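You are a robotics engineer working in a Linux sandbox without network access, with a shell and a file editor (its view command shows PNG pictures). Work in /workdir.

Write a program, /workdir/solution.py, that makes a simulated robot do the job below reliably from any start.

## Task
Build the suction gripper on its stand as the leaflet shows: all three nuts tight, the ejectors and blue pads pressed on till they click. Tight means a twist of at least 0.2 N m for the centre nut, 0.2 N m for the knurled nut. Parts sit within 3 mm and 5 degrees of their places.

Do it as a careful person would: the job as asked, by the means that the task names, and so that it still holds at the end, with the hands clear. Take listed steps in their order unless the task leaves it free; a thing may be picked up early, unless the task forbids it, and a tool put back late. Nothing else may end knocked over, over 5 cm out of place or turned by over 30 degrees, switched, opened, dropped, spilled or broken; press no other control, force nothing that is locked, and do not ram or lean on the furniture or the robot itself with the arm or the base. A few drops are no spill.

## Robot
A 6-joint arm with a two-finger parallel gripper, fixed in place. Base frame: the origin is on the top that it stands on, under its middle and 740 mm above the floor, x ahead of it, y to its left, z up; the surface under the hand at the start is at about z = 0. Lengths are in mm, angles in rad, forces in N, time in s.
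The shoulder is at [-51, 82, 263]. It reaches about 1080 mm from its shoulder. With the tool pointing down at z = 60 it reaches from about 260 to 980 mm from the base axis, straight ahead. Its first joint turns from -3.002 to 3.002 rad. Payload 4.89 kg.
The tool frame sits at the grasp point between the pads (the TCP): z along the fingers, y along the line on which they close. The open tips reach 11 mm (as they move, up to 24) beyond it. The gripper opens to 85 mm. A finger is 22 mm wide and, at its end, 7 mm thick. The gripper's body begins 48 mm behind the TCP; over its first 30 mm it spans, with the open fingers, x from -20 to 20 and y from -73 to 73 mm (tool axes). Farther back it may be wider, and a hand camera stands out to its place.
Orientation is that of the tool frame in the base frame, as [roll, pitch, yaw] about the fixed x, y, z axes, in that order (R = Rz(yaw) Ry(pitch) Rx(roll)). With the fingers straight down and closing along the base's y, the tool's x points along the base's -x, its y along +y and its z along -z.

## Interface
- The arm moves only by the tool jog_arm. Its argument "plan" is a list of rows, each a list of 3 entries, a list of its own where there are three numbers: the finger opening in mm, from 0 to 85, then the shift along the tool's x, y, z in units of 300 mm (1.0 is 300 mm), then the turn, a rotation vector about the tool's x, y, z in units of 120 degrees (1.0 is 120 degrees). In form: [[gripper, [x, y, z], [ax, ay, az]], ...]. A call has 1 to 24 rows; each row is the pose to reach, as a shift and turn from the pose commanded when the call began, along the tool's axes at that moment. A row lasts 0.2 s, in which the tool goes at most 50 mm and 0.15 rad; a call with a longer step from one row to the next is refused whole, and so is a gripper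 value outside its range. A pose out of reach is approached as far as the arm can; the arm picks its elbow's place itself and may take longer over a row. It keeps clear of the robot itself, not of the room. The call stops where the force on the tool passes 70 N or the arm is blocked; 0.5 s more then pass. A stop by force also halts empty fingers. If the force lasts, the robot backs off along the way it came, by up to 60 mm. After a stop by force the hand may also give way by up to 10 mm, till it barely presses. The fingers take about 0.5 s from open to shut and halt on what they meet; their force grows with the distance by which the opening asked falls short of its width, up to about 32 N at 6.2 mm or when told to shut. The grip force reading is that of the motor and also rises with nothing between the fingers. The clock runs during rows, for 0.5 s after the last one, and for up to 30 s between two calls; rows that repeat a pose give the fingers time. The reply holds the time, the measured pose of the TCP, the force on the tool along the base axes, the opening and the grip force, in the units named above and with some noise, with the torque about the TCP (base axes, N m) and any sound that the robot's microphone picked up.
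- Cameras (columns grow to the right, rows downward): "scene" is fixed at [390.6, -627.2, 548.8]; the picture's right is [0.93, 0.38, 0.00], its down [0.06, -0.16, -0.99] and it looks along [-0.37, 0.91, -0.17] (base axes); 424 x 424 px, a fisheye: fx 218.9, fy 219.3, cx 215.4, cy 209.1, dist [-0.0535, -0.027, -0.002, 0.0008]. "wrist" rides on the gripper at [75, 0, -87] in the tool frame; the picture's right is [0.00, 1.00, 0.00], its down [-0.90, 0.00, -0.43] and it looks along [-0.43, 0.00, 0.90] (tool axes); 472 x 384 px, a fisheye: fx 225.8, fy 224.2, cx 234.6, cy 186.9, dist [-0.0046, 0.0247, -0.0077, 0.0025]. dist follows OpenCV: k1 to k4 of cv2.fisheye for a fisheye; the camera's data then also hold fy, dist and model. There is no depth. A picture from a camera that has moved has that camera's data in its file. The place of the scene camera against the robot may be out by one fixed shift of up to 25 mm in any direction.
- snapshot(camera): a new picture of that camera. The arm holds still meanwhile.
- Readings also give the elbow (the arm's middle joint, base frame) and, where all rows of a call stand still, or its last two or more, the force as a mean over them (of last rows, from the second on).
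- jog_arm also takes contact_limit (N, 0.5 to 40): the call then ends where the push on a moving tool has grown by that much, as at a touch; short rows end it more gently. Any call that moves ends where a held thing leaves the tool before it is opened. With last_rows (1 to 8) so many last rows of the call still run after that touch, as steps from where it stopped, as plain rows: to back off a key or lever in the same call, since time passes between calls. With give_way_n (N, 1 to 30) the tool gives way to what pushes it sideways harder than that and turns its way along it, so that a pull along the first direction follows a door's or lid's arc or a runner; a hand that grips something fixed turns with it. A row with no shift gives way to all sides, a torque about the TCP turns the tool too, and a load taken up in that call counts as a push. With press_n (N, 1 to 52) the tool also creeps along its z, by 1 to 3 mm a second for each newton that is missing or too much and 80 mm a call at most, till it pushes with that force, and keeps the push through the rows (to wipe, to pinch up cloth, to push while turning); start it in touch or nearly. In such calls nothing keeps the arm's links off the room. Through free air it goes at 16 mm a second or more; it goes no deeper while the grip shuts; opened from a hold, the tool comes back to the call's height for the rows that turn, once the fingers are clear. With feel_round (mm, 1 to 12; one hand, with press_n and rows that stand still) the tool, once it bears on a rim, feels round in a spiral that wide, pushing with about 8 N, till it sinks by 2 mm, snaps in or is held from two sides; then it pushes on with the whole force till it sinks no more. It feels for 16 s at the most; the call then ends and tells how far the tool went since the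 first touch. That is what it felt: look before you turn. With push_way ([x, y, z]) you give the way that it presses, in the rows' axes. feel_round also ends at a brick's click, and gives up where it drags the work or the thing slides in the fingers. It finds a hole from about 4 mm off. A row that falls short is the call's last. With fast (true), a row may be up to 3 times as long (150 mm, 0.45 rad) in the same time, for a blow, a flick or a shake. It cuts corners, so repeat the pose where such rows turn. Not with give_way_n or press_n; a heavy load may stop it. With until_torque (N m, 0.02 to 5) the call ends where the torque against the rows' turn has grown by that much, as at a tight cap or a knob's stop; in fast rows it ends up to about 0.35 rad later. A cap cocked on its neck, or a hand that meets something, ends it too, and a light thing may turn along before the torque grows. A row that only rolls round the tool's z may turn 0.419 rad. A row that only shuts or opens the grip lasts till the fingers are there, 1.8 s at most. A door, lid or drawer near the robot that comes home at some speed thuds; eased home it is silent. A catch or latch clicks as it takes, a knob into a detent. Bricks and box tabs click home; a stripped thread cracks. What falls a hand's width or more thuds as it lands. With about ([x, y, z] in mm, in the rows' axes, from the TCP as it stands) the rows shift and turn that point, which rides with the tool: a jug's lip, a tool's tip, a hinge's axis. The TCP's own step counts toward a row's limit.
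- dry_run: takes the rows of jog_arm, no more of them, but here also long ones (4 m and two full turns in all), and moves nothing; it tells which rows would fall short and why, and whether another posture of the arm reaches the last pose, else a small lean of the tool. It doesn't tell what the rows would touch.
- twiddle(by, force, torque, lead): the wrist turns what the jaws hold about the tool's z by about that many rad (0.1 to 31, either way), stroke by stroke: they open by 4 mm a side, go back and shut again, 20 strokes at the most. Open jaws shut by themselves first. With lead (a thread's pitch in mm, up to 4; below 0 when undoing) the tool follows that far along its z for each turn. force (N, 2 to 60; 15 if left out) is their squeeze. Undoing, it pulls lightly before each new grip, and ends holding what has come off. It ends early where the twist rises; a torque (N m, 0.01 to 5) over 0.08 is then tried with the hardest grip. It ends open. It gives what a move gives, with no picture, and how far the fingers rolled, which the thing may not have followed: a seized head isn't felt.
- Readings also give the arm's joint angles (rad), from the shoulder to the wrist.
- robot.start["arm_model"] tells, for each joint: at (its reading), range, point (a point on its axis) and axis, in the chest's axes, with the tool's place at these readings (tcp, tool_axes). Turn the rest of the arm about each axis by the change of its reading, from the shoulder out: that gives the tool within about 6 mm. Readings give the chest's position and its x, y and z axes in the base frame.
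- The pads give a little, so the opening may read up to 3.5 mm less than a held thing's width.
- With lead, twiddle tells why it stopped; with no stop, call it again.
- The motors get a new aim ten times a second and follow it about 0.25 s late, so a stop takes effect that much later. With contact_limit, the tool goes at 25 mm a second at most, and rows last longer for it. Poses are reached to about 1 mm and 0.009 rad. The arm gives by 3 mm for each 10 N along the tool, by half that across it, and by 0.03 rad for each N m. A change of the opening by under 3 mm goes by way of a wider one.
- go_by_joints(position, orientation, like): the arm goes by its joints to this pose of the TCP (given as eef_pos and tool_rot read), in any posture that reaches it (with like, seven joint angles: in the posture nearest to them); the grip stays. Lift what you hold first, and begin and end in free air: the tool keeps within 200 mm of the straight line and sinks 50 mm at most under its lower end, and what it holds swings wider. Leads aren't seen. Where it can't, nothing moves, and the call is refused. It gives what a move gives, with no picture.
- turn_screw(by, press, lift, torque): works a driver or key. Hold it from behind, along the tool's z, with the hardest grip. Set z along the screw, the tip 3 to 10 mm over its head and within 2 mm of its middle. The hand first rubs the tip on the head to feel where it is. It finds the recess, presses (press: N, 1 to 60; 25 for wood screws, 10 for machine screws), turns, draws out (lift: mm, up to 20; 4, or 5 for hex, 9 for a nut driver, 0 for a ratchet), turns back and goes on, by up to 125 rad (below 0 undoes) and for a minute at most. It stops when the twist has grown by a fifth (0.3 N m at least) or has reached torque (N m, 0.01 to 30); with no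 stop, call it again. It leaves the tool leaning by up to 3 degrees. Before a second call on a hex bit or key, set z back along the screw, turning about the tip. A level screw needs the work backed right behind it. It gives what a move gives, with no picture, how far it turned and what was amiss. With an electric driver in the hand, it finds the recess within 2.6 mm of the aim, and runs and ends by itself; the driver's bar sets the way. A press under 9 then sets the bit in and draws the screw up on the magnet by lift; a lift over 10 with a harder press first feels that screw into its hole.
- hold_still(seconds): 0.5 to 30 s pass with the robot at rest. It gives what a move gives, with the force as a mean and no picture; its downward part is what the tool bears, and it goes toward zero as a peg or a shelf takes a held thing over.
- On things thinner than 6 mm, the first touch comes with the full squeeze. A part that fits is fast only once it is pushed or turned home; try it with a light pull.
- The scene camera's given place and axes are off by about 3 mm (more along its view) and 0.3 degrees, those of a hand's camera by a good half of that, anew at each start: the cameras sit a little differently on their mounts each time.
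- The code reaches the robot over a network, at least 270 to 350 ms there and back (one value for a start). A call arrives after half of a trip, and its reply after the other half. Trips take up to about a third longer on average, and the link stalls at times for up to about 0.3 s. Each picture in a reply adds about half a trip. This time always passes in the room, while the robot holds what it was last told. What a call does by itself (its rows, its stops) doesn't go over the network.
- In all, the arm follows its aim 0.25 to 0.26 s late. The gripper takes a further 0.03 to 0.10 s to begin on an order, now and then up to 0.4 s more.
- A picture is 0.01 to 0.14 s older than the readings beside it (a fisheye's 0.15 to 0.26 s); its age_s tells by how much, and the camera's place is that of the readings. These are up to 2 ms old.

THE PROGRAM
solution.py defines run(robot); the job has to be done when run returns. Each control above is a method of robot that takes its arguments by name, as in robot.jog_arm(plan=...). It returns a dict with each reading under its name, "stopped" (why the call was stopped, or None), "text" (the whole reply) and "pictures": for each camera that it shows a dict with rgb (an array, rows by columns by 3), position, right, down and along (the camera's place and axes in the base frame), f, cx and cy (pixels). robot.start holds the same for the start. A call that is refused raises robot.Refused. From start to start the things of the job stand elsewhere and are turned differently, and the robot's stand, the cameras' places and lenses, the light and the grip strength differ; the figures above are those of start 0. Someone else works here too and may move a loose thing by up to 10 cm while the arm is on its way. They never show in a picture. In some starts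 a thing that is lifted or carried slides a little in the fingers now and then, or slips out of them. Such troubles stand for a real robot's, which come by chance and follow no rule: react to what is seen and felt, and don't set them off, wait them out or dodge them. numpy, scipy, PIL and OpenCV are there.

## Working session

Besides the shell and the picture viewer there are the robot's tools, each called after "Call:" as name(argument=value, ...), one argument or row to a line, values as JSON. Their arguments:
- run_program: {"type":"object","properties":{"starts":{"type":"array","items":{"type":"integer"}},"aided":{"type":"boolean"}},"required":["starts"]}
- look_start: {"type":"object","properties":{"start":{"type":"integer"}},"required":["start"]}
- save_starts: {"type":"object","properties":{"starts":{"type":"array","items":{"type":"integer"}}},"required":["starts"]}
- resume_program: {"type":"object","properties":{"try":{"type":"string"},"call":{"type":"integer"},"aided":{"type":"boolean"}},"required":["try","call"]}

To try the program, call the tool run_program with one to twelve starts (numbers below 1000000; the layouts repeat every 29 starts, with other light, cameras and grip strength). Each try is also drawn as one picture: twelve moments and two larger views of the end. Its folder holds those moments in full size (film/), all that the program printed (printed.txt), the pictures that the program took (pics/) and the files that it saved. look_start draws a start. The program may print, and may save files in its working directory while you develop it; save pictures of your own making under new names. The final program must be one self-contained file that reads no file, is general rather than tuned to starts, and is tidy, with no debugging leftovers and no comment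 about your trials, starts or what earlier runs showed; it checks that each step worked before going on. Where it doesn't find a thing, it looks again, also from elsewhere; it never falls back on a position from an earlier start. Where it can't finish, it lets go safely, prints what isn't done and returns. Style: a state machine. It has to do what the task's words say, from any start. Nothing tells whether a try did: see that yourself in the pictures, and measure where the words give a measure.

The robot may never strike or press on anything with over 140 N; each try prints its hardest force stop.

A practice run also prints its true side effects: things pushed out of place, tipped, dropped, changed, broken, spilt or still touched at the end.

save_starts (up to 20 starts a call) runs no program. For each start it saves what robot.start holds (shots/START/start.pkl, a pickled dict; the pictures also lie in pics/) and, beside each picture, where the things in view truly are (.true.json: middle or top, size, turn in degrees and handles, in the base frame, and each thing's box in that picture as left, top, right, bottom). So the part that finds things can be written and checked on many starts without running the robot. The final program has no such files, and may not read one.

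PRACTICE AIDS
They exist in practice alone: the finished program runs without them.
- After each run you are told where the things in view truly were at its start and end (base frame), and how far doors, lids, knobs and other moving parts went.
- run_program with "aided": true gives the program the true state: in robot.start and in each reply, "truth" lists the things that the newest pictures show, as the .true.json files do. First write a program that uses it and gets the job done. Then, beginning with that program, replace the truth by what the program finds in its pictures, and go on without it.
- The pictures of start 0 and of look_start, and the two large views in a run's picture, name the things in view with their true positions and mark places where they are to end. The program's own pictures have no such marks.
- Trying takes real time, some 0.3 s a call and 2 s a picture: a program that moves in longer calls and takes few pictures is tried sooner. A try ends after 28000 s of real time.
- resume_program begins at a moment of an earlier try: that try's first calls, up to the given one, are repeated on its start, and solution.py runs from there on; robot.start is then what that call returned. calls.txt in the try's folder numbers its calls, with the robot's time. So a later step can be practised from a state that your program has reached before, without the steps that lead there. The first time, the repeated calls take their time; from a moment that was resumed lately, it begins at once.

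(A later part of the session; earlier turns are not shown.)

```bash
cd /workdir && cat dev/p8_job.py
```

```text
# ------------------------------------------------------------------- the job

PITCH, TORQUE = 1.25, 0.38
SETBACKS, MOVES, SWEEPS = 20, 30, 5


class Setback(Exception):
    """Something didn't work as planned and has to be tried anew."""


class Job:
    """A state machine: each state is a method that returns the next one."""

    def __init__(self, robot):
        self.hand, self.arm = Hand(robot), Kinematics(robot.start)
        self.seats, self.seat = [], None
        self.part = self.grasp = self.held = None
        self.hints, self.missed, self.shunned, self.bad_spots = [], [], [], []
        self.aside, self.setbacks, self.first_width = False, 0, 0.0

    def run(self):
        state = self.find_bench
        while state is not None:
            try:
                state = state()
            except (Setback, self.hand.robot.Refused) as setback:
                self.say(f"{state.__name__}: {setback}")
                state = self.after_setback(state)

    def say(self, text):
        print(f"{self.hand.reply['time_s']:7.1f} s  {text}")

    def after_setback(self, state):
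        counter = self.seat or self
        counter.setbacks += 1
        if state == self.finish:
            return None
        if counter.setbacks > SETBACKS:
            return self.finish
        return state if self.seat is None else self.recover

    # ---- moving and looking

    def riding(self):
        """Points that move with the tool."""
        openings = {round(self.hand.width), round(self.hand.opening)} if self.held is None else {round(self.grasp.width)}
        points = [gripper_points(opening)[::3] for opening in openings]
        return np.vstack(points + ([] if self.held is None else [at(self.held, self.part.shape.skin[::2])]))

    def way_to(self, T):
        return self.planner.way(self.hand.aim, T, self.riding(), self.bench.obstacles())

    def travel(self, T, way=None):
        way = way or self.way_to(T)
        if way is None:
            self.rise(50)
            way = self.way_to(T)
        if way is None:
            raise Setback("there is no free way")
        stop = self.hand.follow(way)
        self.check_hold()
        if stop:
            raise Setback(stop)

    def take_posture(self, flipped):
        """Flips the wrist or turns it back, with the tool held out level."""
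        hand, arm = self.hand, self.arm
        if arm.flipped == flipped:
            return
        for pan in self.planner.home[0] + np.array([0, -0.3, 0.3, -0.6, 0.6, -0.9, 0.9]):
            before, after = (arm.tool((pan, 300, 190, PI / 2, s * (0.45 if flipped else -0.45), 0.5)) for s in (1, -1))
            points, things = self.riding(), self.bench.obstacles()
            with arm.posture(flipped):
                roomy = self.planner.free(after, points, things, 39)
            way = roomy and self.planner.free(before, points, things, 39) and self.way_to(before)
            if way:
                self.travel(before, way)
                hand.swing(after, np.multiply(hand.reply["joint angles"], (1, 1, 1, 1, 1, -1, 1)))
                arm.flipped = hand.reply["joint angles"][5] < 0
                break
        if arm.flipped != flipped:
            raise Setback("there is no room to flip the wrist")

    def rise(self, distance):
        """Backs out, upward or along the tool, whichever has more room."""
        start, points, things = self.hand.aim, self.riding(), self.bench.obstacles()
        inward = -unit((start[:3, 3] - self.arm.hub) * (1, 1, 0))
        best = (-np.inf, start)
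        for bonus, way in ((1, -start[:3, 2]), (0, UP), (-2, unit(UP + inward)), (-2, unit(UP - inward))):
            rooms = [self.planner.rooms(shift(*f * distance * way) @ start, points, things) for f in (0.2, 0.5, 1)]
            if all(room is not None for room in rooms):
                score = bonus + sum(min(room.min(), 4) for room in rooms)
                best = max(best, (score, shift(*distance * way) @ start), key=lambda pair: pair[0])
        self.hand.line(best[1], 12)

    def look_at(self, target, distance, azimuth, slant=0.3):
        """A view of the target from about that side and slant, or None if there is none to be had."""
        sight = self.hand.mount[:3, 3] + distance * np.array([-np.sin(0.3), 0, np.cos(0.3)])
        wanted, options = heading(azimuth) * np.sin(slant) + UP * np.cos(slant), []
        for i, lean, side in itertools.product(range(-6, 6), (0, 0.2, -0.2, 0.4, -0.4, 0.6, -0.6), (0, 0.3, -0.3)):
            T = spin(z=azimuth + i * PI / 6) @ FLIP @ spin(y=lean) @ spin(x=side)
            T = pose(target - T[:3, :3] @ sight, T[:3, :3])
            miss = np.linalg.norm(unit((T @ self.hand.mount)[:3, 3] - target) - wanted)
            options.append((3 * miss + 0.5 * abs(lean) + 0.7 * abs(side) + 0.03 * abs(i), len(options), T))
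        points, things = self.riding(), self.bench.obstacles()
        for _, _, T in sorted(options):
            way = self.planner.free(T, points, things, TRAVEL_ROOM) and self.way_to(T)
            if way:
                self.travel(T, way)
                return self.hand.look()
        return None

    def look_round(self, target, distance, azimuths, slant=0.3):
        views = [self.look_at(target, distance, azimuth, slant) for azimuth in azimuths]
        return [view for view in views if view is not None]

    def clear_views(self, place, distance, without=()):
        """Two views of the place from different sides, with as little in the way as can be."""
        solids = blockers(self.bench.things(without) + self.bench.furniture)
        points, options, views = place + np.array([heading(i * PI / 3) for i in range(6)]) * 18, [], []
        for azimuth, slant in itertools.product(np.arange(12) * PI / 6, (0.45, 0.75, 1.0)):
            eye = place + distance * (heading(azimuth) * np.sin(slant) + UP * np.cos(slant))
            hidden = np.any([solid.hides(at(inverse(T), points), at(inverse(T), eye)) for solid, T in solids], axis=0)
            options.append((3 * hidden.mean() + slant + np.linalg.norm(eye - self.hand.T[:3, 3]) / 2000, azimuth, slant))
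        for _ in range(4):
            if len(views) < 2 and options:
                _, azimuth, slant = min(options)
                views += self.look_round(place, distance, [azimuth], slant)
                options = [option for option in options if abs(wrap(option[1] - azimuth)) > 1.0]
        return views

    def sweep(self, turn_number):
        """Views of the whole working part of the mat; each sweep looks from other places."""
        mat, step = self.bench.mat, (0, 70, -70)[turn_number % 3]
        places = [(x + step, -40 + step / 2, -PI / 2) for x in (-420, -200, 20, 240, 440)] \
            + [(x + step, -240, PI / 2) for x in (440, 240, 20, -200, -420)]
        return [view for x, y, side in places for view in
                self.look_round(at(mat, (x, y, 0)), 330, [yaw_of(mat) + side + step / 70], 0.3 + abs(step) / 300)]

    # ---- holding

    def check_hold(self):
        hand = self.hand
        if self.held is not None and (hand.width < self.grasp.width - 7 or "left the tool" in (hand.reply["stopped"] or "")):
            T, self.held = hand.T @ self.held, None
            hand.grip(self.grasp.opening)
            if self.part.kind is self.seat.kind and np.linalg.norm(gap(self.seat.goal, T)[:2]) < 12:
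                self.mark_seated()
            else:
                self.hints.insert(0, T[:3, 3] * (1, 1, 0))
            raise Setback(f"the {self.part.kind.name} slipped out of the fingers")

    def mark_seated(self):
        self.seat.part, self.part.T = self.part, self.seat.goal
        self.bench.built.append(self.part)

    def measure_hold(self, lifted=True):
        """Measures the part in the fingers.  One picture can't tell a small part's depth from its
        side shift: till it is lifted the depth is known, and from then on it is taken to slide down."""
        self.check_hold()
        view, kind = self.hand.look(), self.part.kind
        T = view.tool @ self.held
        pivot = pose(middle_of(kind, T), view.tool[:3, :3])
        others = blockers(t for t in self.bench.things() if apart(t.T, T) < 200)

        def best_fit(play, guesses):
            starts = (pivot @ shift(z=z) @ spin(y=tip) @ inverse(pivot) @ T for z, tip in guesses)
            fits = (fit(kind.shape, start, [view], others, play, (6, 4, 2, 1.5), pivot) for start in starts)
            return max(fits, key=lambda pair: pair[1])

        play = (FIXED, 0.5, 5, FIXED, FIXED, 0.03) if lifted else (3, 0.5, FIXED, FIXED, FIXED, 0.03)
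        found, score = best_fit(play, [(0, 0)])
        if score < 0.55 and view.colours(pivot[:3, 3]).max() < 70:
            view.gain = 2.5
            found, score = best_fit(play, [(0, 0)])
        if kind.leans or lifted and score < 0.6:
            guesses = [(0, 0)] if score > 0.75 else itertools.product((0, 4, 8), (0, 0.15, -0.15, 0.4, -0.4))
            other, better = best_fit((5, 0.5, 5, 0.1, 0.1, 0.05) if kind.leans else (0.1, 0.5, 5, FIXED, 0.1, 0.05), guesses)
            slid = np.linalg.norm(gap(T, other) / (5, 5, 4, 0.12, 0.12, 0.12)) > 1
            if better > score - 0.02 if kind.leans else slid and better > score + 0.2:
                found, score = other, better
        if score > 0.35:
            self.held = inverse(view.tool) @ found
        return view, score

    def holds_square(self):
        """Whether the part sits in the fingers well enough to be put on."""
        slant = np.arccos(np.clip(-self.held[2, 2], -1, 1))
        depth = tip_reach(self.grasp.width) - middle_of(self.part.kind, self.held)[2]
        return self.grasp.square and slant < 0.12 and depth > self.part.kind.depths[-1] - 1.5 \
            and abs(self.hand.width - self.first_width) < 2.5

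    def let_go(self, extra=9.0):
        self.held = None
        self.hand.grip(self.grasp.width + extra)

    def ghosts(self, kind):
        """The parts that will be built before the last one of this kind is taken."""
        last = max(i for i, seat in enumerate(self.seats) if seat.kind is kind)
        return [Thing(seat.kind.shape, seat.T, seat.kind) for seat in self.seats[:last] if seat.part is None]

    # ---- states: getting to know the bench

    def find_bench(self):
        hand = self.hand
        self.planner = Planner(self.arm, hand.aim)
        views, here = [hand.first_view], self.arm.coordinates(hand.aim)
        rolls = wrap(here[5] + np.array([2.1, -2.1]) + 0.5 * self.setbacks)
        for roll in sorted(rolls, key=lambda r: abs(r - here[5])):
            hand.follow(self.planner.leg(self.arm.coordinates(hand.aim), np.r_[here[:5], np.clip(roll, -2.9, 2.9)]))
            views.append(hand.look())
        mat, score = find_mat(views)
        if score < 800:
            raise Setback("the mat isn't in sight")
        self.bench = Bench(mat)
        self.planner = Planner(self.arm, pose(at(mat, (0, -150, 250)), FLIP[:3, :3]))
        self.grasper = Grasper(self.planner, self.bench, hand)
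        self.home = level(at(mat, (0, -170, 330)), yaw_of(mat) - PI / 2) @ FLIP
        self.travel(shift(z=max(0, hand.aim[2, 3] - 330)) @ self.home)
        self.leaflet = Thing(LEAFLET_ZONE, find_leaflet(mat, [hand.look()])[0])
        self.bench.furniture.append(self.leaflet)
        return self.survey

    def survey(self):
        bench, views = self.bench, self.sweep(self.setbacks)
        self.leaflet.T = find_leaflet(bench.mat, best_views(self.leaflet.T[:3, 3], views, 5) or views)[0]
        self.leaflet.shape = LEAFLET
        chart, tries = Chart(bench.mat, views, blockers(bench.furniture)), [(bench.mat, 0.0)]
        for seed in itertools.islice(chart.patches(STANDS.paint, STANDS.height, STANDS.half, 0), 6):
            tries += [bench.identify(STANDS, seed, [view]) for view in best_views(seed[:3, 3], views, 2)]
        T, score = max(tries, key=lambda pair: pair[1])
        if score < 0.4:
            raise Setback("the stand isn't in sight")
        target, yaw = at(T, 40 * UP), yaw_of(T)
        close = self.look_round(target, 215, yaw + PI / 2 * np.arange(4)) \
            + self.look_round(target, 225, yaw + np.array([-2.3, -0.8]), 0.75)
        self.hand.mount, T, share = calibrate(STAND, T, close + best_views(target, views, 4), self.hand.mount)
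        if share < 0.65:
            raise Setback("the camera's views of the stand don't agree")
        for view in views:
            view.remount(self.hand.mount)
        bench.fixtures.append(Thing(STAND, T, STANDS))
        self.seats = leaflet_order(bench.fixtures[0])
        bench.detect(views + close)
        bench.unknown = []
        self.say(f"found {len(bench.loose)} of {len(self.seats)} parts")
        return self.choose

    def search(self):
        """Looks for missing parts, first where they are likely to be."""
        self.take_posture(False)
        if self.hints:
            views = self.clear_views(self.hints.pop(0) + 10 * UP, 270)
        else:
            self.seat.sweeps += 1
            if self.seat.sweeps > SWEEPS:
                self.say(f"the {self.seat.kind.name} is nowhere to be seen")
                return self.finish
            if self.seat.sweeps % 2 == 0:
                self.bench.phantoms = []
            stand = self.bench.fixtures[0].T
            views = self.sweep(self.seat.sweeps)
            for i in range(4):
                views += self.look_round(stand[:3, 3], 300, [yaw_of(stand) + 0.8 * self.seat.sweeps + i * PI / 2], 0.9)
        if views:
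            self.bench.detect(views)
        return self.choose

    def inspect(self):
        """Takes a closer look at a part that was only doubtfully seen."""
        self.take_posture(False)
        part = self.bench.doubts.pop(0)
        self.bench.loose.append(part)
        try:
            views = self.clear_views(middle_of(part.kind, part.T), 200 + part.kind.half[0], [part])
        finally:
            self.bench.loose.remove(part)
        self.bench.confirm(part, views, 0.05 * self.seat.sweeps)
        return self.choose

    def check_seat(self):
        """Looks whether a part that went astray has come to rest on the seat's pins."""
        seat, kind = self.seat, self.seat.kind
        seat.checked, T = seat.setbacks, self.seen_at_seat()
        if T is not None and not any(same_spot(t, kind, T, 17) for t in self.bench.loose):
            self.part, self.hand.snapped = Thing(kind.shape, T, kind), False
            self.mark_seated()
        return self.choose

    # ---- states: fetching a part

    def choose(self):
        """Picks the next seat, and the part to be moved for it."""
        bench = self.bench
        self.seat = next((seat for seat in self.seats if not seat.done), None)
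        if self.seat is None:
            return self.finish
        if self.seat.part is not None:
            return self.fasten
        if not any(bench.missing(kind) for kind in FINDING_ORDER):
            self.hints = []
        parts = sorted((t for t in bench.loose if t.kind is self.seat.kind), key=lambda t: apart(t.T, self.seat.T))
< truncated lines 305-355 >
...LIP_COST - REGRASP_COST * (seat is not None)
        return best

    def plan(self, part, aside):
        """Settles on a grasp of the part; unless it goes straight on, there has to be a spot for it."""
        for _ in range(4):
            grasp = self.best_grasp(part, self.bench.obstacles([part]), None if aside else self.seat)
            if grasp is None:
                break
            grasp.square &= not aside and grasp.flipped == self.seat.flipped
            with self.arm.posture(grasp.flipped):
                if grasp.square or self.free_spot(part, grasp, inverse(grasp.tool)) is not None:
                    self.part, self.grasp, self.aside = part, grasp, aside
                    return True
            self.shunned.append(part.T @ grasp.tool)
        return False

    def free_spot(self, part, grasp, held):
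        flipped = self.seat.flipped and part.kind is self.seat.kind
        ghosts = self.ghosts(part.kind) + [part] * bool(may_cover(part))
        return self.grasper.free_spot(part, grasp, held, ghosts, self.bad_spots, flipped)

    def forget(self, part):
        self.bench.loose.remove(part)
        self.hints.insert(0, part.T[:3, 3] * (1, 1, 0))

    def fail_grasp(self, T, why):
        """Backs out, and has the part looked for anew: it may have moved, or never have been there."""
        self.shunned.append(T)
        self.hand.line(T @ shift(z=-self.grasp.back), 12)
        self.forget(self.part)
        if sum(apart(S, T) < 25 for S in self.shunned) % 4 == 0:
            self.bench.phantoms.append(self.part)
        raise Setback(why)

    def pick(self):
        hand, part, name = self.hand, self.part, self.part.kind.name
        for _ in range(3):
            self.take_posture(self.grasp.flipped)
            before, hand.opening = part.T, self.grasp.opening
            self.travel(part.T @ self.grasp.tool @ shift(z=-self.grasp.back))
            if not self.bench.refresh(part, hand.look()) and not any(apart(T, before) < 4 for T in self.missed):
                self.missed.append(before)
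                self.forget(part)
                raise Setback(f"the {name} isn't where it was")
            if part.kind.symmetry > 2 and max(tilt_of(before), tilt_of(part.T)) < 0.3:
                part.T = part.T @ spin(z=-gap(before, part.T)[5])
            step, others = gap(before, part.T), self.bench.obstacles([part])
            if np.linalg.norm(step[:3]) < 6 and np.linalg.norm(step[3:]) < 0.15 \
                    and self.grasper.reachable(part, self.grasp, 0.0, others):
                break
            if not self.plan(part, self.aside):
                raise Setback(f"the {name} can't be grasped as it lies")
        else:
            raise Setback(f"the {name} can't be measured steadily")
        grasp = self.grasp
        T, part.views = part.T @ grasp.tool, []
        hand.settle(T @ shift(z=-min(grasp.back, 40)), 1.2)
        if hand.feel(T, 6):
            if apart(hand.T, T) > 2.5:
                self.fail_grasp(T, f"the fingers met something beside the {name}")
            hand.line(hand.aim @ shift(z=-0.8))
        error = gap(T, hand.T)
        hand.grip(grasp.width - 11)
        if not -4.5 < hand.width - grasp.width < 2.5:
            hand.grip(max(grasp.opening, hand.width + 5))
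            self.fail_grasp(T, f"the fingers didn't close on the {name}")
        self.bench.loose.remove(part)
        self.first_width, hand.opening, hand.snapped = hand.width, 0.0, False
        self.held = shift(-error[0], 0, -error[2]) @ inverse(grasp.tool)
        if part.kind.leans:
            self.hints.append(part.T[:3, 3] * (1, 1, 0))
        self.measure_hold(lifted=False)
        start = hand.aim
        for step in grasp.way_out:
            if hand.feel(start @ step, 22, 5.0):
                self.check_hold()
                raise Setback(f"the {name} is caught")
        return self.put_on if self.holds_square() else self.put_aside

    def put_aside(self):
        """Sets the part down where the hand can take it squarely when its turn comes."""
        hand, part = self.hand, self.part
        spot = self.free_spot(part, self.grasp, self.held)
        back = spot is None
        spot = part.T if back else spot
        self.grasp.square = False
        self.travel(shift(z=40) @ spot @ inverse(self.held))
        before, (view, _) = self.held, self.measure_hold()
        if np.linalg.norm(gap(before, self.held)[3:]) > 0.1:
            raise Setback(f"the {part.kind.name} has turned in the fingers")
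        ground = at(spot, part.shape.skin) * (1, 1, 0)
        ground = ground[view.sees(ground, [(part.shape.solid, view.tool @ self.held)] + blockers(self.bench.things()))]
        if not back and len(ground) > 10 and is_green(view.colours(ground)).mean() < 0.75:
            self.bad_spots.append(spot)
            raise Setback("the spot isn't bare")
        T = spot @ inverse(self.held)
        touched = hand.feel(shift(z=-5) @ T, 3 + 2 * part.kind.leans)
        self.check_hold()
        if touched and hand.T[2, 3] - T[2, 3] > 7 and not back:
            self.bad_spots.append(spot)
            hand.line(shift(z=45) @ T, 12)
            raise Setback("something lies on the spot")
        part.T, part.views = shift(*(hand.T - T)[:2, 3]) @ (spot if back else part.kind.settled(spot)), []
        self.let_go(12)
        self.bench.loose.append(part)
        hand.line(hand.aim @ shift(z=-55), 15)
        if not self.bench.refresh(part, hand.look()):
            self.forget(part)
        self.say(f"put the {part.kind.name} aside")
        return self.choose

    # ---- states: putting a part on

    def put_on(self):
        hand, kind = self.hand, self.seat.kind
        goal = self.grasper.seating(self.seat, self.grasp.width, self.held)
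        if goal is None:
            return self.put_aside
        self.travel(shift(z=kind.entry + 24) @ goal @ inverse(self.held))
        self.measure_hold()
        if not self.holds_square():
            return self.put_aside
        hand.settle(shift(z=kind.entry + 4) @ goal @ inverse(self.held), 0.5)
        if not self.lower(goal):
            hand.press(1, 2)
            hand.feel(shift(z=kind.entry + 24 - gap(goal, hand.T @ self.held)[2]) @ hand.aim, 25, 5.0)
            self.check_hold()
            self.grasp.square = self.seat.setbacks % 3 != 2
            raise Setback(f"the {kind.name} didn't go on")
        if kind.joint == "snaps":
            self.snap(goal)
        hand.press(2, 2)
        self.mark_seated()
        self.let_go()
        hand.line(shift(z=55) @ hand.aim, 15)
        return self.fasten

    def lower(self, goal):
        """Works the held part down over its pins; tells whether it went on."""
        hand, kind = self.hand, self.seat.kind
        enough = {"rests": 1.8, "screws": kind.entry - 3.0, "snaps": kind.entry - 2.0}[kind.joint]
        force = 10 if kind.joint == "rests" else 6
        height, stalls = np.inf, 0
        while stalls < 4:
            if stalls % 2:
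                hand.press(force, 2, feel_round=3)
            else:
                hand.press(force, 8 if kind.joint == "rests" else 5)
            self.check_hold()
            before, off = height, gap(goal, hand.T @ self.held)
            height = off[2]
            if np.linalg.norm(off[:2]) > 4.5 or height < -5:
                return False
            if height < enough:
                return True
            if height > before - 1.0:
                self.measure_hold()
                stalls += 1
                if gap(goal, hand.T @ self.held)[2] < enough:
                    return True
        return False

    def snap(self, goal):
        """Presses the held part till it clicks, or till the fingers slide on it."""
        hand = self.hand
        for force, rows, options in ((18, 6, {}), (10, 2, {"feel_round": 3}), (22, 5, {}), (28, 4, {}), (34, 4, {})):
            if not hand.snapped and gap(goal, hand.T @ self.held)[2] > -3.5:
                hand.press(force, rows, **options)
        self.check_hold()

    def fasten(self):
        """Checks the part in its seat, and tightens it or presses it home till it is fast."""
        seat, kind = self.seat, self.seat.kind
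        height = self.height_in_seat()
        if kind.joint == "screws":
            self.tighten(height)
            self.measure_built()
        elif not (height < 2.0 if kind.joint == "rests" else self.hand.snapped and height < 3.0 or self.push_home()):
            self.unseat(seat.goal @ shift(z=max(self.height_in_seat(), 2.0)))
            raise Setback(f"the {kind.name} doesn't go home")
        seat.done, self.shunned, self.missed = True, [], []
        self.say(f"the {kind.name} is on")
        return self.choose

    def unseat(self, T):
        """Takes the seat's part for a loose one at T again, or for a missing one."""
        seat, part = self.seat, self.seat.part
        self.bench.built.remove(part)
        if T is None:
            self.hints.insert(0, seat.goal[:3, 3] * (1, 1, 0))
            seat.checked = seat.setbacks + 1
        else:
            self.bench.loose.append(Thing(part.shape, T, part.kind))
        seat.part = None

    def height_in_seat(self):
        """How high the part stands over its seat; it has to be squarely on its pins."""
        T = self.seen_at_seat()
        if T is None or not self.seat.lined_up(T):
            self.unseat(T)
            raise Setback(f"the {self.seat.kind.name} isn't in its seat")
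        return gap(self.seat.goal, T)[2]

    def seen_at_seat(self):
        """The pose of a part on the seat's pins, be it askew, or None."""
        seat, kind = self.seat, self.seat.kind
        others, views = self.bench.around(seat.goal, kind, [seat.part]), []

        def best_fit(guesses, views, play, reaches):
            fits = (fit(kind.shape, seat.goal @ guess, views, others, play, reaches, seat.goal) for guess in guesses)
            return max(fits, key=lambda pair: pair[1])

        for attempt in range(3):
            view = self.hand.look() if attempt == 0 else \
                self.look_at(at(seat.goal, 15 * UP), 200, yaw_of(seat.goal) + (attempt - 1.5) * PI, 0.6)
            if view is not None:
                views.append(view)
                play = (0.6, 0.6, 6, 0.06, 0.06, 0.02) if attempt else (0.4, 0.4, 6, 0.003, 0.003, 0.02)
                T, score = best_fit((shift(z=z) for z in range(0, int(kind.entry) + 1, 4)), [view], play, (4, 2, 1.5))
                if score > 0.5 and seat.lined_up(T):
                    return T
        askew = (shift(z=z) @ pose(R=turn(tilt * heading(i * PI / 4))) for z in (kind.entry / 2, kind.entry)
                 for tilt in ((0.05, 0.2) if kind.leans else (0.25, 0.55)) for i in range(8))
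        T, score = best_fit(askew, views, (10, 10, 10, 0.3, 0.3, 0.3), (9, 6, 3, 1.5))
        return T if score > 0.5 and len(views) > 1 else None

    def over_seat(self, width, tips):
        """The tool's pose with the tips at that height over the seat, turned as near to the present one as it can be."""
        seat = self.seat
        self.take_posture(seat.flipped)
        poses = [seat.goal @ spin(z=i * PI / 6) @ shift(z=tips + tip_reach(width)) @ FLIP for i in range(12)]
        points, things = gripper_points(round(width) + 10, 2.0), self.bench.obstacles([seat.part])
        poses = [T for T in poses if self.planner.free(shift(z=3) @ T, points, things, 1.0)]
        if not poses:
            raise Setback(f"there is no room over the {seat.kind.name}")
        return min(poses, key=lambda T: np.linalg.norm(gap(self.hand.aim, T)[3:]))

    def tighten(self, height):
        hand, kind = self.hand, self.seat.kind
        width = kind.faces[0][1]
        for _ in range(6):
            T = self.over_seat(width, max(height, 0) + 3.5)
            hand.opening = width + 10
            self.travel(shift(z=40) @ T)
            hand.settle(shift(z=20) @ T, 0.6)
            if hand.feel(T, 6):
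                hand.line(shift(z=55) @ T, 15)
                raise Setback(f"the fingers met something beside the {kind.name}")
            reply = hand.twiddle(31, lead=PITCH, torque=TORQUE)
            hand.opening = max(hand.width, width + 10)
            hand.line(shift(z=55) @ hand.aim, 15)
            height = self.height_in_seat()
            if "torque asked for" in (reply["stopped"] or "") and reply["width"] > width and height < 1.5:
                return
        raise Setback(f"the {kind.name} doesn't come tight")

    def push_home(self):
        """Presses on the part with the shut fingers; tells whether it clicked or was felt to be home."""
        hand, kind = self.hand, self.seat.kind
        top = kind.shape.solid.high[2]
        T = self.over_seat(0, top + kind.entry + 2)
        hand.opening = 0.0
        self.travel(shift(z=25) @ T)
        hand.settle(T, 0.8)
        for force in (10, 20, 28, 36):
            if not hand.snapped:
                hand.press(force, 6)
        height = gap(self.seat.goal, hand.T)[2] - tip_reach(0) - top
        hand.press(2, 2)
        hand.line(shift(z=45) @ hand.aim, 15)
        hand.grip(60)
        return hand.snapped or abs(height) < 1.5

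    def measure_built(self):
        """Measures the part that the last nut has fixed: its holes leave it a little play."""
        seat = min((s for s in self.seats if s.kind.leans and s.done),
                   key=lambda s: np.linalg.norm(middle_of(s.kind, s.T) - self.seat.goal[:3, 3]))
        part, (half_x, half_y) = seat.part, seat.kind.half
        views = []
        for s in SIDES:
            end = at(part.T, (0.6 * s * half_x * (half_x > half_y), 0.5 * s * half_y * (half_y > half_x), 15))
            views += self.look_round(end, 175, [yaw_of(part.T) + s * PI / 2 * (half_y > half_x) + (s < 0) * PI * (half_x > half_y)])
        T, score = fit(part.shape, part.T, views, self.bench.around(part.T, part.kind, [part]), (1, 1, 0.3, 0.003, 0.003, 0.02))
        if score > 0.5:
            part.T = T

    # ---- states: trouble and the end

    def recover(self):
        """Gets the hand clear, and goes on with the part in it if there is one."""
        points, things = self.riding(), self.bench.obstacles()
        if not self.planner.free(self.hand.aim, points, things, TRAVEL_ROOM) or not self.hand.sure:
            self.rise(35)
        self.check_hold()
        if self.held is None:
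            return self.choose
        self.measure_hold()
        return self.put_on if self.holds_square() else self.put_aside

    def finish(self):
        left = [seat.kind.name for seat in self.seats if not seat.done]
        print("the gripper is built" if self.seats and not left else "not done: " + (", ".join(left) or "everything"))
        if self.held is not None:
            self.put_aside()
        if self.seats:
            self.take_posture(False)
            self.travel(self.home)
        return None


def run(robot):
    Job(robot).run()
```

```bash
cd /workdir && sed -n 300,360p dev/p8_job.py
```

```text
        if self.seat.part is not None:
            return self.fasten
        if not any(bench.missing(kind) for kind in FINDING_ORDER):
            self.hints = []
        parts = sorted((t for t in bench.loose if t.kind is self.seat.kind), key=lambda t: apart(t.T, self.seat.T))
        if bench.open_doubts():
            return self.inspect
        if self.hints:
            return self.search
        if bench.missing(self.seat.kind) and self.seat.checked < self.seat.setbacks:
            return self.check_seat
        self.seat.moves += 1
        self.seat.flipped = self.grasper.needs_flip(self.seat)
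        if self.seat.moves > MOVES:
            return self.finish
        if not parts:
            covers = filter(may_cover, bench.loose)
            return self.pick if self.seat.sweeps and any(self.plan(t, True) for t in covers) else self.search
        early = (t for t in bench.loose if self.seat.kind.joint == "rests" and self.would_be_covered(t))
        if any(self.plan(t, True) for t in early) or any(self.plan(t, False) for t in parts) \
                or any(self.plan(other, True) for t in parts for other in self.in_the_way_of(t)):
            return self.pick
        self.forget(parts[0])
        raise Setback(f"the {self.seat.kind.name} can't be grasped")

    def would_be_covered(self, part):
        """Whether what is built before its turn would be in the way of the hand."""
        ghosts = self.ghosts(part.kind)
        if not any(ghost.room(at(shift(z=75 - part.T[2, 3]) @ part.T, part.shape.skin), 45) < 0
                   for ghost in ghosts if ghost.kind.leans):
            return False
        with self.arm.posture(False):
            return self.grasper.best(part, self.bench.obstacles(self.bench.loose) + ghosts, limit=2.2) is None

    def in_the_way_of(self, part):
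        """The loose parts that keep the hand from this one."""
        grasp = self.best_grasp(part, self.bench.obstacles(self.bench.loose), None)
        if grasp is None:
            return []
        with self.arm.posture(grasp.flipped):
            points = np.vstack([gripper_points(grasp.opening), at(inverse(grasp.tool), part.shape.skin)])
            others = [t for t in self.bench.loose if t is not part]
            rooms = np.min([self.planner.rooms(part.T @ grasp.tool @ step, points, others)
                            for step in (np.eye(4), shift(z=-grasp.back), *grasp.way_out)], axis=0)
        return [others[i] for i in np.argsort(rooms) if rooms[i] < TRAVEL_ROOM + 1]

    def best_grasp(self, part, things, seat):
        """The best grasp with either posture of the wrist; only one in the seat's posture goes straight on."""
        wanted, best, limit = seat is not None and seat.flipped, None, np.inf
        near = np.linalg.norm((part.T[:3, 3] - self.arm.hub)[:2]) < (600 if wanted else 420)
        for flipped in (wanted, not wanted):
            if near or not flipped:
                with self.arm.posture(flipped):
                    best = self.grasper.best(part, things, seat if flipped == wanted else None, self.shunned, limit) or best
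            if best is not None:
                limit = best.cost - FLIP_COST - REGRASP_COST * (seat is not None)
        return best

    def plan(self, part, aside):
        """Settles on a grasp of the part; unless it goes straight on, there has to be a spot for it."""
        for _ in range(4):
```

```bash
cd /workdir && cat dev/p6_find.py
```

```text
# ------------------------------------------------------------ finding things

def ramp(x, low, high):
    return np.clip((x - low) / (high - low), 0, 1)


def paints(colours, mat_colour):
    """How far each colour belongs to each paint, judged against the mat in the same picture."""
    red, green, blue = np.moveaxis(np.log((colours + 6) / (mat_colour + 6)), -1, 0)
    red, blue = red - green, blue - green
    grey = ramp(red, 0.10, 0.22) * ramp(red, 0.6, 0.45) * ramp(blue, -0.08, 0.02) * ramp(blue, 0.45, 0.3)
    return {"red": ramp(red, 0.5, 0.75),
            "blue": ramp(blue, 0.25, 0.42) * ramp(red, 0.0, -0.12),
            "navy": ramp(blue, 0.25, 0.45) * ramp(red, -0.12, -0.02),
            "plain": grey,
            "white": grey * ramp(green, -0.25, 0.0),
            "grey": grey * ramp(green, 0.05, -0.15),
            "black": ramp(green, -0.55, -0.85) * ramp(red, 0.05, 0.15) * ramp(red, 0.6, 0.45) * ramp(blue, 0.5, 0.35)}


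class Chart:
    """The mat from above, in cells, as some views show it."""
    CELL = 2.5

    def __init__(self, mat, views, others):
        self.mat, self.layers = mat, []
        xs, ys = (np.arange(-size / 2, size / 2, self.CELL) for size in (MAT_LENGTH, MAT_DEPTH))
        self.cells = np.stack([*np.meshgrid(xs, ys), np.zeros((len(ys), len(xs)))], -1)
        coarse = at(mat, self.cells[2::4, 2::4] + 15 * UP)
        for view in views:
            sight = view.eye - coarse
            weight = ramp(unit(sight)[..., 2], 0.5, 1.0) ** 2 / (sight ** 2).sum(-1) * 1e5
            near = weight > 0
            weight[near] *= view.sees(coarse[near], others)
            colours = view.colours(coarse[weight > 0] - 15 * UP)
            if is_green(colours).sum() > 30:
                weight = cv2.resize(cv2.erode(weight, np.ones((3, 3))), self.cells.shape[1::-1])
                self.layers.append((view, weight, np.median(colours[is_green(colours)], axis=0)))

    def painted(self, paint, height):
        total, weights = np.zeros((2, *self.cells.shape[:2]))
        for view, weight, mat_colour in self.layers:
            seen = weight > 0
            colours = view.colours(at(self.mat, self.cells[seen] + height * UP))
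            total[seen] += weight[seen] * paints(colours, mat_colour)[paint]
            weights += weight
        return (total / np.maximum(weights, 0.01)).astype(np.float32)

    def patches(self, paint, height, half, least):
        """Poses of the patches of that paint and half size that score at least that, the best first."""
        image = self.painted(paint, height)
        size = int((np.hypot(*half) + 10) / self.CELL)
        offsets = np.mgrid[-size:size + 1, -size:size + 1][::-1].transpose(1, 2, 0) * self.CELL
        yaws = [0.0] if half[0] == half[1] else np.arange(0, PI, min(0.2, 8 / max(half)))
        scores = []
        for yaw in yaws:
            local = np.abs(offsets @ turn((0, 0, yaw))[:2, :2])
            beyond = np.linalg.norm(local, axis=2) - half[0] if len(yaws) == 1 else (local - half).max(2)
            inside, border = beyond < 0, (beyond > 3) & (beyond < 10)
            kernel = inside / inside.sum() - 0.7 * border / border.sum()
            scores.append(cv2.filter2D(image, -1, kernel.astype(np.float32), borderType=cv2.BORDER_CONSTANT))
        best, turns = np.max(scores, axis=0), np.argmax(scores, axis=0)
        cv2.rectangle(best, (0, 0), best.shape[::-1], -1, 8)
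        while best.max() > least:
            column, row = cv2.minMaxLoc(best)[3]
            yield self.mat @ level(self.cells[row, column], yaws[turns[row, column]])
            cv2.circle(best, (column, row), int(max(15, 1.2 * min(half)) / self.CELL), -1, -1)


def best_views(point, views, count):
    seeing = [view for view in views if view.sees(point[None])[0]]
    return sorted(seeing, key=lambda v: np.linalg.norm(v.eye - point) / max(unit(v.eye - point)[2], 0.1))[:count]


def middle_of(kind, T):
    return at(T, kind.waist * UP)


def may_cover(part):
    """Whether it is a flat part that lies on something."""
    return part.kind.leans and middle_of(part.kind, part.T)[2] > part.kind.waist + 2.5


def seed_of(part):
    """The level pose from which a search would have started for the part."""
    along_y = part.kind.half[1] > part.kind.half[0]
    return level(middle_of(part.kind, part.T), yaw_of(part.T @ spin(z=PI / 2 * along_y)) - PI / 2 * along_y)


def same_spot(thing, kind, T, distance):
    return thing.kind is kind and np.linalg.norm(middle_of(kind, thing.T) - middle_of(kind, T)) < distance


class Bench:
    """What is known of the bench: its furniture, its fixtures and the parts on it."""

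    def __init__(self, mat):
        self.mat = mat
        self.table = Thing(MAT, mat)
        self.furniture = [Thing(PANEL, mat), Thing(ROBOT_STAND, np.eye(4))]
        self.unknown = [Thing(Shape([block(MAT_LENGTH / 2, MAT_DEPTH / 2, -40, 95)]), mat)]
        self.fixtures, self.loose, self.built = [], [], []
        self.doubts, self.phantoms = [], []

    def things(self, without=()):
        """Everything that lies on the mat."""
        return [t for t in self.fixtures + self.built + self.loose if t not in without]

    def obstacles(self, without=()):
        return [self.table] + self.unknown + self.things(without) + self.furniture

    def around(self, T, kind, without=()):
        """What may hide a thing of this kind there."""
        return blockers(t for t in self.things(without) if t in self.built
                        or apart(t.T, T) < t.shape.solid.radius + kind.shape.solid.radius + 70)

    def missing(self, kind):
        return kind.count - sum(t.kind is kind for t in self.things())

    def floor(self, point):
        """The height of what lies under this point: the mat, a fixture's plate or a built part."""
        heights = [0.0]
        for thing in self.fixtures + [t for t in self.built if t.kind.leans or t.kind is ADAPTERS]:
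            half, local = thing.shape.solid.half[0], at(inverse(thing.T), point)
            if (np.abs(local[:2]) < half[:2]).all() and local[2] > -15:
                heights.append(thing.T[2, 3] + 2 * half[2])
        return max(heights)

    def identify(self, kind, seed, views, without=()):
        """The pose in which a thing of this kind best fits the views near the seed, and how well."""
        others = self.around(seed, kind, without)
        distance = np.linalg.norm(views[0].eye - seed[:3, 3])
        reach = np.clip(0.3 * max(kind.half), 4, 9) * views[0].focal[0] / distance
        reaches = (1.3 * reach + 1, 0.7 * reach + 1, 2.5, 1.5)
        floor = self.floor(seed[:3, 3]) if max(kind.half) < 30 else DECK * (seed[2, 3] > DECK / 2)
        seed = level((*seed[:2, 3], floor), yaw_of(seed))
        best, ambiguous = (seed, 0.0), kind.joint == "screws" and len(views) == 1
        for guesses, handicap in (((seed @ guess for guess in kind.usual), 0.0),
                                  (self.toppled(kind, seed, views, others), 0.12 if ambiguous else 0.04)):
            while best[1] < 0.93 and (guess := next(guesses, None)) is not None:
                T, score = fit(kind.shape, guess, views, others, kind.spread, reaches)
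                best = max(best, (T, score - handicap), key=lambda pair: pair[1])
        if kind is BEAMS:
            again = [fit(BEAM, best[0] @ shift(x=s * DOWELS), views, others, kind.spread, reaches[1:]) for s in SIDES]
        elif kind.faces and not kind.leans and best[1] < (0.7 if len(views) == 1 else 0.8):
            T, score = fit(kind.shape, best[0], views, others, (6, 6, 6, 0.1, 0.1, 0.2), reaches)
            again = [(T, score - 0.12)] if at(T, kind.shape.skin)[:, 2].min() > -1.5 else []
        else:
            again = []
        T, score = max([best] + again, key=lambda pair: pair[1])
        shown = max(view.sees(at(T, kind.shape.skin), others).mean() for view in views)
        return T, score * (min(1, shown / 0.4) if max(kind.half) < 30 else 1)

    def toppled(self, kind, seed, views, others):
        """The few toppled or shifted poses near the seed whose outlines meet most edges."""
        for view in views[:2]:
            guesses, reach = [], 16 * view.focal[0] / np.linalg.norm(view.eye - seed[:3, 3])
            for T in (seed @ guess for guess in (*kind.odd, *kind.usual[:kind.symmetry > 2])):
                share, pixels = Outline(kind.shape, T, view, others).best_shift(reach)
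                middle = middle_of(kind, T)
                moved = view.on_plane(view.project(middle) + pixels, middle[2])
                rise = self.floor(moved) - seed[2, 3]
                guesses.append((-share, len(guesses), shift(*moved - middle + rise * UP) @ T))
            yield from (T for _, _, T in sorted(guesses)[:4])

    def could_be(self, kind, T):
        """Whether a thing of this kind may lie there: on the mat or on something, and in nothing."""
        points = at(T, kind.shape.skin)
        inside = (np.abs(at(inverse(self.mat), middle_of(kind, T))[:2]) < (MAT_LENGTH / 2, MAT_DEPTH / 2)).all()
        borne = -6 < points[:, 2].min() < 35 or any(t.room(points) < 20 for t in self.built)
        return inside and borne and not (kind in TRAYS and any(apart(t.T, T) < 80 for t in self.fixtures)) \
            and not any(t.room(points) < -3.5 or same_spot(t, kind, T, 17) for t in self.things() + self.furniture)

    def detect(self, views):
        """Adds what the views show of the things that are still missing, on the mat or on the assembly."""
        self.scan(Chart(self.mat, views, blockers(self.furniture + [t for t in self.built if t.kind.leans])), views)
        if any(t.kind.leans for t in self.built):
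            self.scan(Chart(shift(z=DECK) @ self.mat, views, blockers(self.furniture)), views)

    def seeds(self, chart, kind, views):
        """Places at which the chart may show a thing of this kind, with the best views of them, while one is missing."""
        for half, height in kind.patches() if self.missing(kind) else []:
            tries = 45 if kind is CENTRE_NUTS else kind.count + 12
            for seed in chart.patches(kind.paint, height, half, kind.faintest):
                if not (tries and self.missing(kind)):
                    break
                top = seed[:3, 3] + height * UP
                taken = kind.faces and any(t.room(top[None] - 5 * UP) < 3 for t in self.loose if t.kind is not BEAMS)
                seeing, afloat = best_views(top, views, 3), self.floor(top) < seed[2, 3] - 15
                tries -= kind.leans or not (taken or afloat)
                if seeing and not (taken or afloat):
                    yield seed, seeing

    def scan(self, chart, views):
        for kind in FINDING_ORDER:
            doubts = []
            for seed, seeing in self.seeds(chart, kind, views):
                T, score = self.identify(kind, seed, seeing)
                if score > 0.48 and self.could_be(kind, T) and not any(same_spot(t, kind, T, 10) for t in self.phantoms):
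                    if score > (0.82 if kind.joint != "rests" or tilt_of(T) > STEEP else 0.72):
                        self.add(Thing(kind.shape, T, kind, seeing))
                    else:
                        doubts.append((score, Thing(kind.shape, T, kind, seeing)))
            doubts = [thing for _, thing in sorted(doubts, key=lambda pair: -pair[0])]
            doubts = [d for i, d in enumerate(doubts) if not any(same_spot(t, kind, d.T, 10) for t in doubts[:i])]
            if kind not in TRAYS:
                self.doubts += doubts[:self.missing(kind) + 2]
            elif doubts and self.missing(kind):
                self.add(doubts[0])

    def add(self, thing):
        (self.fixtures if thing.kind in TRAYS else self.loose).append(thing)

    def open_doubts(self):
        """The doubtful sightings that may still be of a missing part."""
        self.doubts = [d for d in self.doubts if self.missing(d.kind) and self.could_be(d.kind, d.T)
                       and not any(same_spot(t, d.kind, d.T, 10) for t in self.phantoms)]
        return self.doubts

    def confirm(self, part, views, lenience):
        """Takes a doubtful sighting for a part if closer views bear it out."""
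        kind, views = part.kind, views or part.views
        T, score = self.identify(kind, seed_of(part), views)
        plain = kind.joint == "screws" or kind.leans and tilt_of(T) > STEEP
        if score + lenience > (0.66 if plain else 0.52) and self.could_be(kind, T):
            self.add(Thing(part.shape, T, kind, views))
        else:
            self.phantoms.append(part)

    def refresh(self, part, view):
        """Measures a loose part again; tells whether it is still there.  Which way
        a small part lies is left to the views from all sides, as long as they agree."""
        kind, others, middle = part.kind, self.around(part.T, part.kind, [part]), middle_of(part.kind, part.T)
        play = (4, 4, 1, 0.02, 0.02, 0.15) if kind.leans else (4, 4, FIXED, FIXED, FIXED, 0.15)
        T, score = fit(kind.shape, part.T, [view], others, play, (6, 4, 2, 1.5))
        if score < 0.93 and not kind.leans:
            views = [view] + [v for v in part.views if unit(v.eye - middle) @ unit(view.eye - middle) < 0.95][:2]
            other, better = self.identify(kind, seed_of(part), views, [part])
            turned_over = other[:3, 2] @ T[:3, 2] < -0.9
            if better > fit(kind.shape, T, views, others, play, (3, 2, 1.5))[1] + 0.05 + 0.05 * turned_over \
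                    and (len(views) > 1 or not turned_over or score < 0.5):
                T, score = fit(kind.shape, other, [view], others, play, (3, 2, 1.5))
            if score < 0.5 and len(views) > 1:
                T, score = self.identify(kind, seed_of(part), [view], [part])
        if score < (0.68 if kind.leans else 0.5):
            return False
        part.views = [view] + (part.views[:3] if np.linalg.norm(middle_of(kind, T) - middle) < (2.5 if kind.leans else 8) else [])
        part.T = fit(kind.shape, T, part.views, others, kind.spread, (2, 1.5))[0] if kind.leans else T
        return True
```

```bash
cd /workdir && cat dev/p7_grasp.py
```

```text
# -------------------------------------------------------------------- grasps

FITS = ((0.0, 6.0, 3.0), (0.5, 4.0, 1.5), (1.6, 2.5, 0.3))     # cost, gap beside the part, growth of the fingers
TRAVEL_ROOM = 11.0
REGRASP_COST, TOPPLED_COST, FLIP_COST = 3.0, 7.0, 0.7


@dataclasses.dataclass
class Grasp:
    """tool is the tool's pose in the part's frame.  A square grasp is along the part's axis.
    After any other the part is set down, turned in one of the rests."""
    tool: np.ndarray
    width: float
    opening: float
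    square: bool
    cost: float
    flipped: bool
    rests: list
    back: float = 0.0
    way_out: tuple = ()


def grasp_options(kind, T):
    """All grasps of a part that lies at T, as (cost, numbers), cheapest first."""
    options = []
    for hold, (frame, width) in enumerate(kind.holds(T)):
        up = (T @ frame)[2, :3]
        if abs(up[1]) > (0.8 if kind.leans else 0.35):
            continue
        plumb, sideways = np.arctan2(-up[0], -up[2]), hold < len(kind.faces)
        rolls = (0, 0.2, -0.2, 0.4, -0.4) if kind.leans and sideways and tilt_of(T) < TOPPLED else (0,)
        leans = [0.0] + [wrap(plumb + 0.17 * i) for i in range(-8, 9) if abs(wrap(plumb + 0.17 * i)) > 0.08]
        for lean, roll, depth, offset in itertools.product(leans, rolls, kind.depths, kind.offsets):
            square = sideways and lean == roll == 0 and abs(offset) <= (22 if kind.leans else 5 * (kind.joint != "screws"))
            cost = (REGRASP_COST * (not square) + abs(wrap(lean - plumb)) + 0.6 * abs(lean) * (sideways or kind.leans) + 5 * abs(roll)
                    + 1.8 * (kind.depths[0] - depth) / (kind.depths[0] - kind.depths[-1]) + 2.5 * (depth == kind.depths[-1])
                    + 2 * abs(offset) / max(max(kind.offsets), 1) + 0.3 * (width > kind.faces[0][1]))
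            if abs(wrap(lean - plumb)) < 1.4:
                options.append((cost, hold, lean, roll, depth, offset, square))
    return sorted(options)


def headroom(tool, width):
    """How high the lowest point of the hand is over the mat."""
    wrist = (at(tool, WRIST_SPHERES[:, :3])[:, 2] - WRIST_SPHERES[:, 3]).min() - 7
    return min(wrist, at(tool, gripper_points(round(width)))[:, 2].min())


def ways_to_rest(kind, T, frame, sideways):
    """Groups of turns in which a part taken from T may be set down, each with its cost, best first.
    A flat part is let go at a slant from which it falls flat, a small one is righted a quarter
    turn at a time, and what can't be righted is moved as it lies."""
    as_it_lies, toppled = [pose(R=T[:3, :3])], tilt_of(T) > TOPPLED
    if kind.leans:
        axis = 1.05 * frame[:3, 1] if sideways else 0.7 * frame[:3, 0]
        yield 0.0, [np.eye(4)]
        yield 1.0, [pose(R=turn(s * axis)) for s in SIDES] if toppled else as_it_lies
    elif sideways:
        pitches = (0.0,) if tilt_of(T) < UPSIDE_DOWN else (PI / 2, -PI / 2)
        yield 0.0, [spin(y=pitch) @ pose(R=(FLIP @ inverse(frame))[:3, :3]) for pitch in pitches]
    if toppled:
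        yield TOPPLED_COST, as_it_lies


def resting_poses(kind, rests, width, held):
    """Of these turns, those in which the held part can be set down, as poses over the origin."""
    poses = []
    for T in rests:
        T = shift(z=-at(T, kind.shape.skin)[:, 2].min()) @ T
        tool = T @ inverse(held)
        if headroom(tool, width) > -1.7:
            poses.append(T)
    return poses


class Grasper:
    """Chooses how to take a part, where to put it aside and how to hold it over its seat."""

    def __init__(self, planner, bench, hand):
        self.planner, self.bench, self.hand = planner, bench, hand

    def best(self, part, things, seat=None, shunned=(), limit=np.inf):
        """The cheapest grasp that clears the things; a square one has to suit the seat as well."""
        kind, arm, holds = part.kind, self.planner.arm, part.kind.holds(part.T)
        in_reach, best = {}, None
        for cost, hold, lean, roll, depth, offset, square in grasp_options(kind, part.T):
            if cost >= limit:
                break
            if not in_reach.get((hold, lean, roll), True):
                continue
            frame, width = holds[hold]
            depth += width / 2 * abs(np.sin(roll))
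            width = width * np.cos(roll) + 2 * kind.waist * abs(np.sin(roll))
            tool = frame @ shift(offset * kind.leans) @ spin(y=lean) @ spin(x=roll) \
                @ shift(offset * (not kind.leans), 0, depth - tip_reach(width))
            T, held = part.T @ tool, inverse(tool)
            if headroom(T, width) < 1.0:
                continue
            for extra, turns in ways_to_rest(kind, part.T, frame, hold < len(kind.faces)):
                if rests := resting_poses(kind, turns, width, held):
                    square, cost = square and not extra, cost + extra
                    break
            else:
                rests = []
            if cost >= limit or not (square or rests):
                continue
            if (hold, lean, roll) not in in_reach:
                in_reach[hold, lean, roll] = all(self.planner.free(T @ shift(z=z), np.zeros((0, 3)), things, -14)
                                                 for z in (0, -45))
            q = arm.joints(T) if in_reach[hold, lean, roll] else None
            if q is None:
                continue
            cost += 0.06 * abs(q[5]) + sum(2.0 for S in shunned if apart(S, T) < 15 and np.linalg.norm(gap(S, T)[3:]) < 0.4)
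            for cramp, space, grow in FITS:
                grasp = Grasp(tool, width, round(width + 2 * space), square, cost + cramp, arm.flipped, rests)
                if grasp.cost < limit and self.reachable(part, grasp, grow, things):
                    if square and seat is not None and self.seating(seat, width, held) is None:
                        grasp.square, grasp.cost = False, grasp.cost + REGRASP_COST
                    if (grasp.square or rests) and grasp.cost < limit:
                        best, limit = grasp, grasp.cost
                    break
        return best

    def reachable(self, part, grasp, grow, things):
        """Whether the fingers get to the part and out again with it; notes the ways in the grasp."""
        free, T = self.planner.free, part.T @ grasp.tool
        opened, closed = gripper_points(grasp.opening, grow), gripper_points(round(grasp.width), grow)
        near = [t for t in things + [part] if apart(t.T, T) < t.shape.solid.radius + 130]
        if any(t.room(at(T, opened), cap=1.0) < 1.0 for t in near) \
                or not free(T, opened, things + [part], 1.0) or not free(T, closed, things, 1.0):
            return False
        for grasp.back in range(12, 150, 12):
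            hover = T @ shift(z=-grasp.back)
            if not free(hover, opened, things + [part], 1.0):
                return False
            if grasp.back > 40 and free(hover, opened, things + [part], TRAVEL_ROOM):
                break
        eye = (hover @ self.hand.mount)[:3, 3]
        top = at(part.T, part.shape.skin[::7])
        if np.mean(np.any([t.shape.solid.hides(at(inverse(t.T), top), at(inverse(t.T), eye))
                           for t in things if t.kind and apart(t.T, part.T) < 300] or [[0]], axis=0)) > 0.5:
            return False
        load = at(inverse(grasp.tool), part.shape.skin)
        least = np.minimum([t.room(at(T, load)) for t in things], 0.5) - 0.8
        points = np.vstack([gripper_points(round(grasp.width)), load])
        for rise, way in ((0, UP), (0, -T[:3, 2]), (8, unit(-T[:3, 2] * (1, 1, 0.2)))):
            first = shift(z=rise) @ T
            for distance in (3, 7, *range(12, 170, 12)):
                last = shift(*distance * way) @ first
                if not free(last, points, things, least):
                    break
                if distance > 20 and free(last, points, things, TRAVEL_ROOM):
                    grasp.way_out = [inverse(T) @ P for P in (first, last)[rise == 0:]]
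                    return True
        return False

    def seating(self, seat, width, held):
        """The turn of the seat's goal at which the hand can put the held part there, or None."""
        things, options = self.bench.obstacles(self.bench.loose), []
        for i in range(seat.kind.symmetry):
            goal = seat.goal @ spin(z=2 * PI * i / seat.kind.symmetry)
            q = self.planner.arm.joints(goal @ inverse(held))
            if q is not None:
                options.append((abs(q[5]), i, goal))
        for grow, least in ((3.0, 0.5), (1.0, 0.0)):
            points = np.vstack([gripper_points(round(width) + extra, grow) for extra in (0, 8)])
            for _, _, goal in sorted(options):
                if all(self.planner.free(shift(z=rise) @ goal @ inverse(held), points, things, least)
                       for rise in (0, 20, 45, 75)):
                    return goal
        return None

    def needs_flip(self, seat):
        """Whether the seat is in reach only with the wrist flipped."""
        kind, reached = seat.kind, []
        frame, width = kind.holds(seat.goal)[0]
        tool = frame @ shift(z=kind.depths[0] - tip_reach(width))
        for flipped in (False, True):
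            with self.planner.arm.posture(flipped):
                reached.append(self.seating(seat, width, inverse(tool)) is not None)
        return reached == [False, True]

    def free_spot(self, part, grasp, held, ghosts, shunned, flipped):
        """A pose on the bare mat at which the held part can be left, and taken up again in that posture."""
        bench, kind = self.bench, part.kind
        things = bench.obstacles([part])
        xs, ys = (np.arange(45 - size / 2, size / 2 - 44, 20) for size in (MAT_LENGTH, MAT_DEPTH))
        spots = at(bench.mat, np.stack([*np.meshgrid(xs, ys), np.zeros((len(ys), len(xs)))], -1).reshape(-1, 3))
        radii = np.linalg.norm((spots - self.planner.arm.hub)[:, :2], axis=1)
        spots = spots[(radii > 340) & (radii < (560 if flipped or self.planner.arm.flipped else 800))]
        spots = spots[np.argsort(np.linalg.norm(spots - part.T[:3, 3], axis=1)
                                 + 0.5 * np.linalg.norm(spots - bench.fixtures[0].T[:3, 3], axis=1))]
        above = [spots + z * UP for z in (3, 75)]
        clear = np.min([t.shape.solid.distances(at(inverse(t.T), points)).min(0)
                        for t in things[1:] + ghosts for points in above], axis=0)
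        opened = gripper_points(round(grasp.width) + 12, 2.0)
        for room in (34, 22, 12):
            for spot in spots[clear > room + min(kind.half)]:
                if any(np.linalg.norm(spot - S[:3, 3]) < 50 for S in shunned):
                    continue
                options = []
                for rest, i in itertools.product(resting_poses(kind, grasp.rests, grasp.width, held), range(18)):
                    T = level(spot, yaw_of(bench.mat) + i * PI / 9) @ rest
                    q = self.planner.arm.joints(T @ inverse(held))
                    if q is not None:
                        options.append((abs(q[5] - self.hand.reply["joint angles"][6]) + 3 * abs(q[4] - PI / 2), len(options), T))
                for _, _, T in sorted(options):
                    lying_there, tool = Thing(kind.shape, kind.settled(T), kind), T @ inverse(held)
                    outline = np.vstack([at(P, kind.shape.skin) for P in (T, lying_there.T)])
                    edge = np.abs(at(inverse(bench.mat), outline)[:, :2]).max(0) - (MAT_LENGTH / 2, MAT_DEPTH / 2)
                    if edge.max() > -25 or any(t.room(outline) < room for t in things[1:] + ghosts):
                        continue
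                    if not all(self.planner.free(P, opened, things[1:], 4.0) for P in
                               (tool, shift(z=40) @ tool, tool @ shift(z=-30), tool @ shift(z=-60))):
                        continue
                    with self.planner.arm.posture(flipped):
                        if self.best(lying_there, things + ghosts, limit=1.5 if tilt_of(lying_there.T) < 0.1 else 9):
                            return T
                    break
        return None
```

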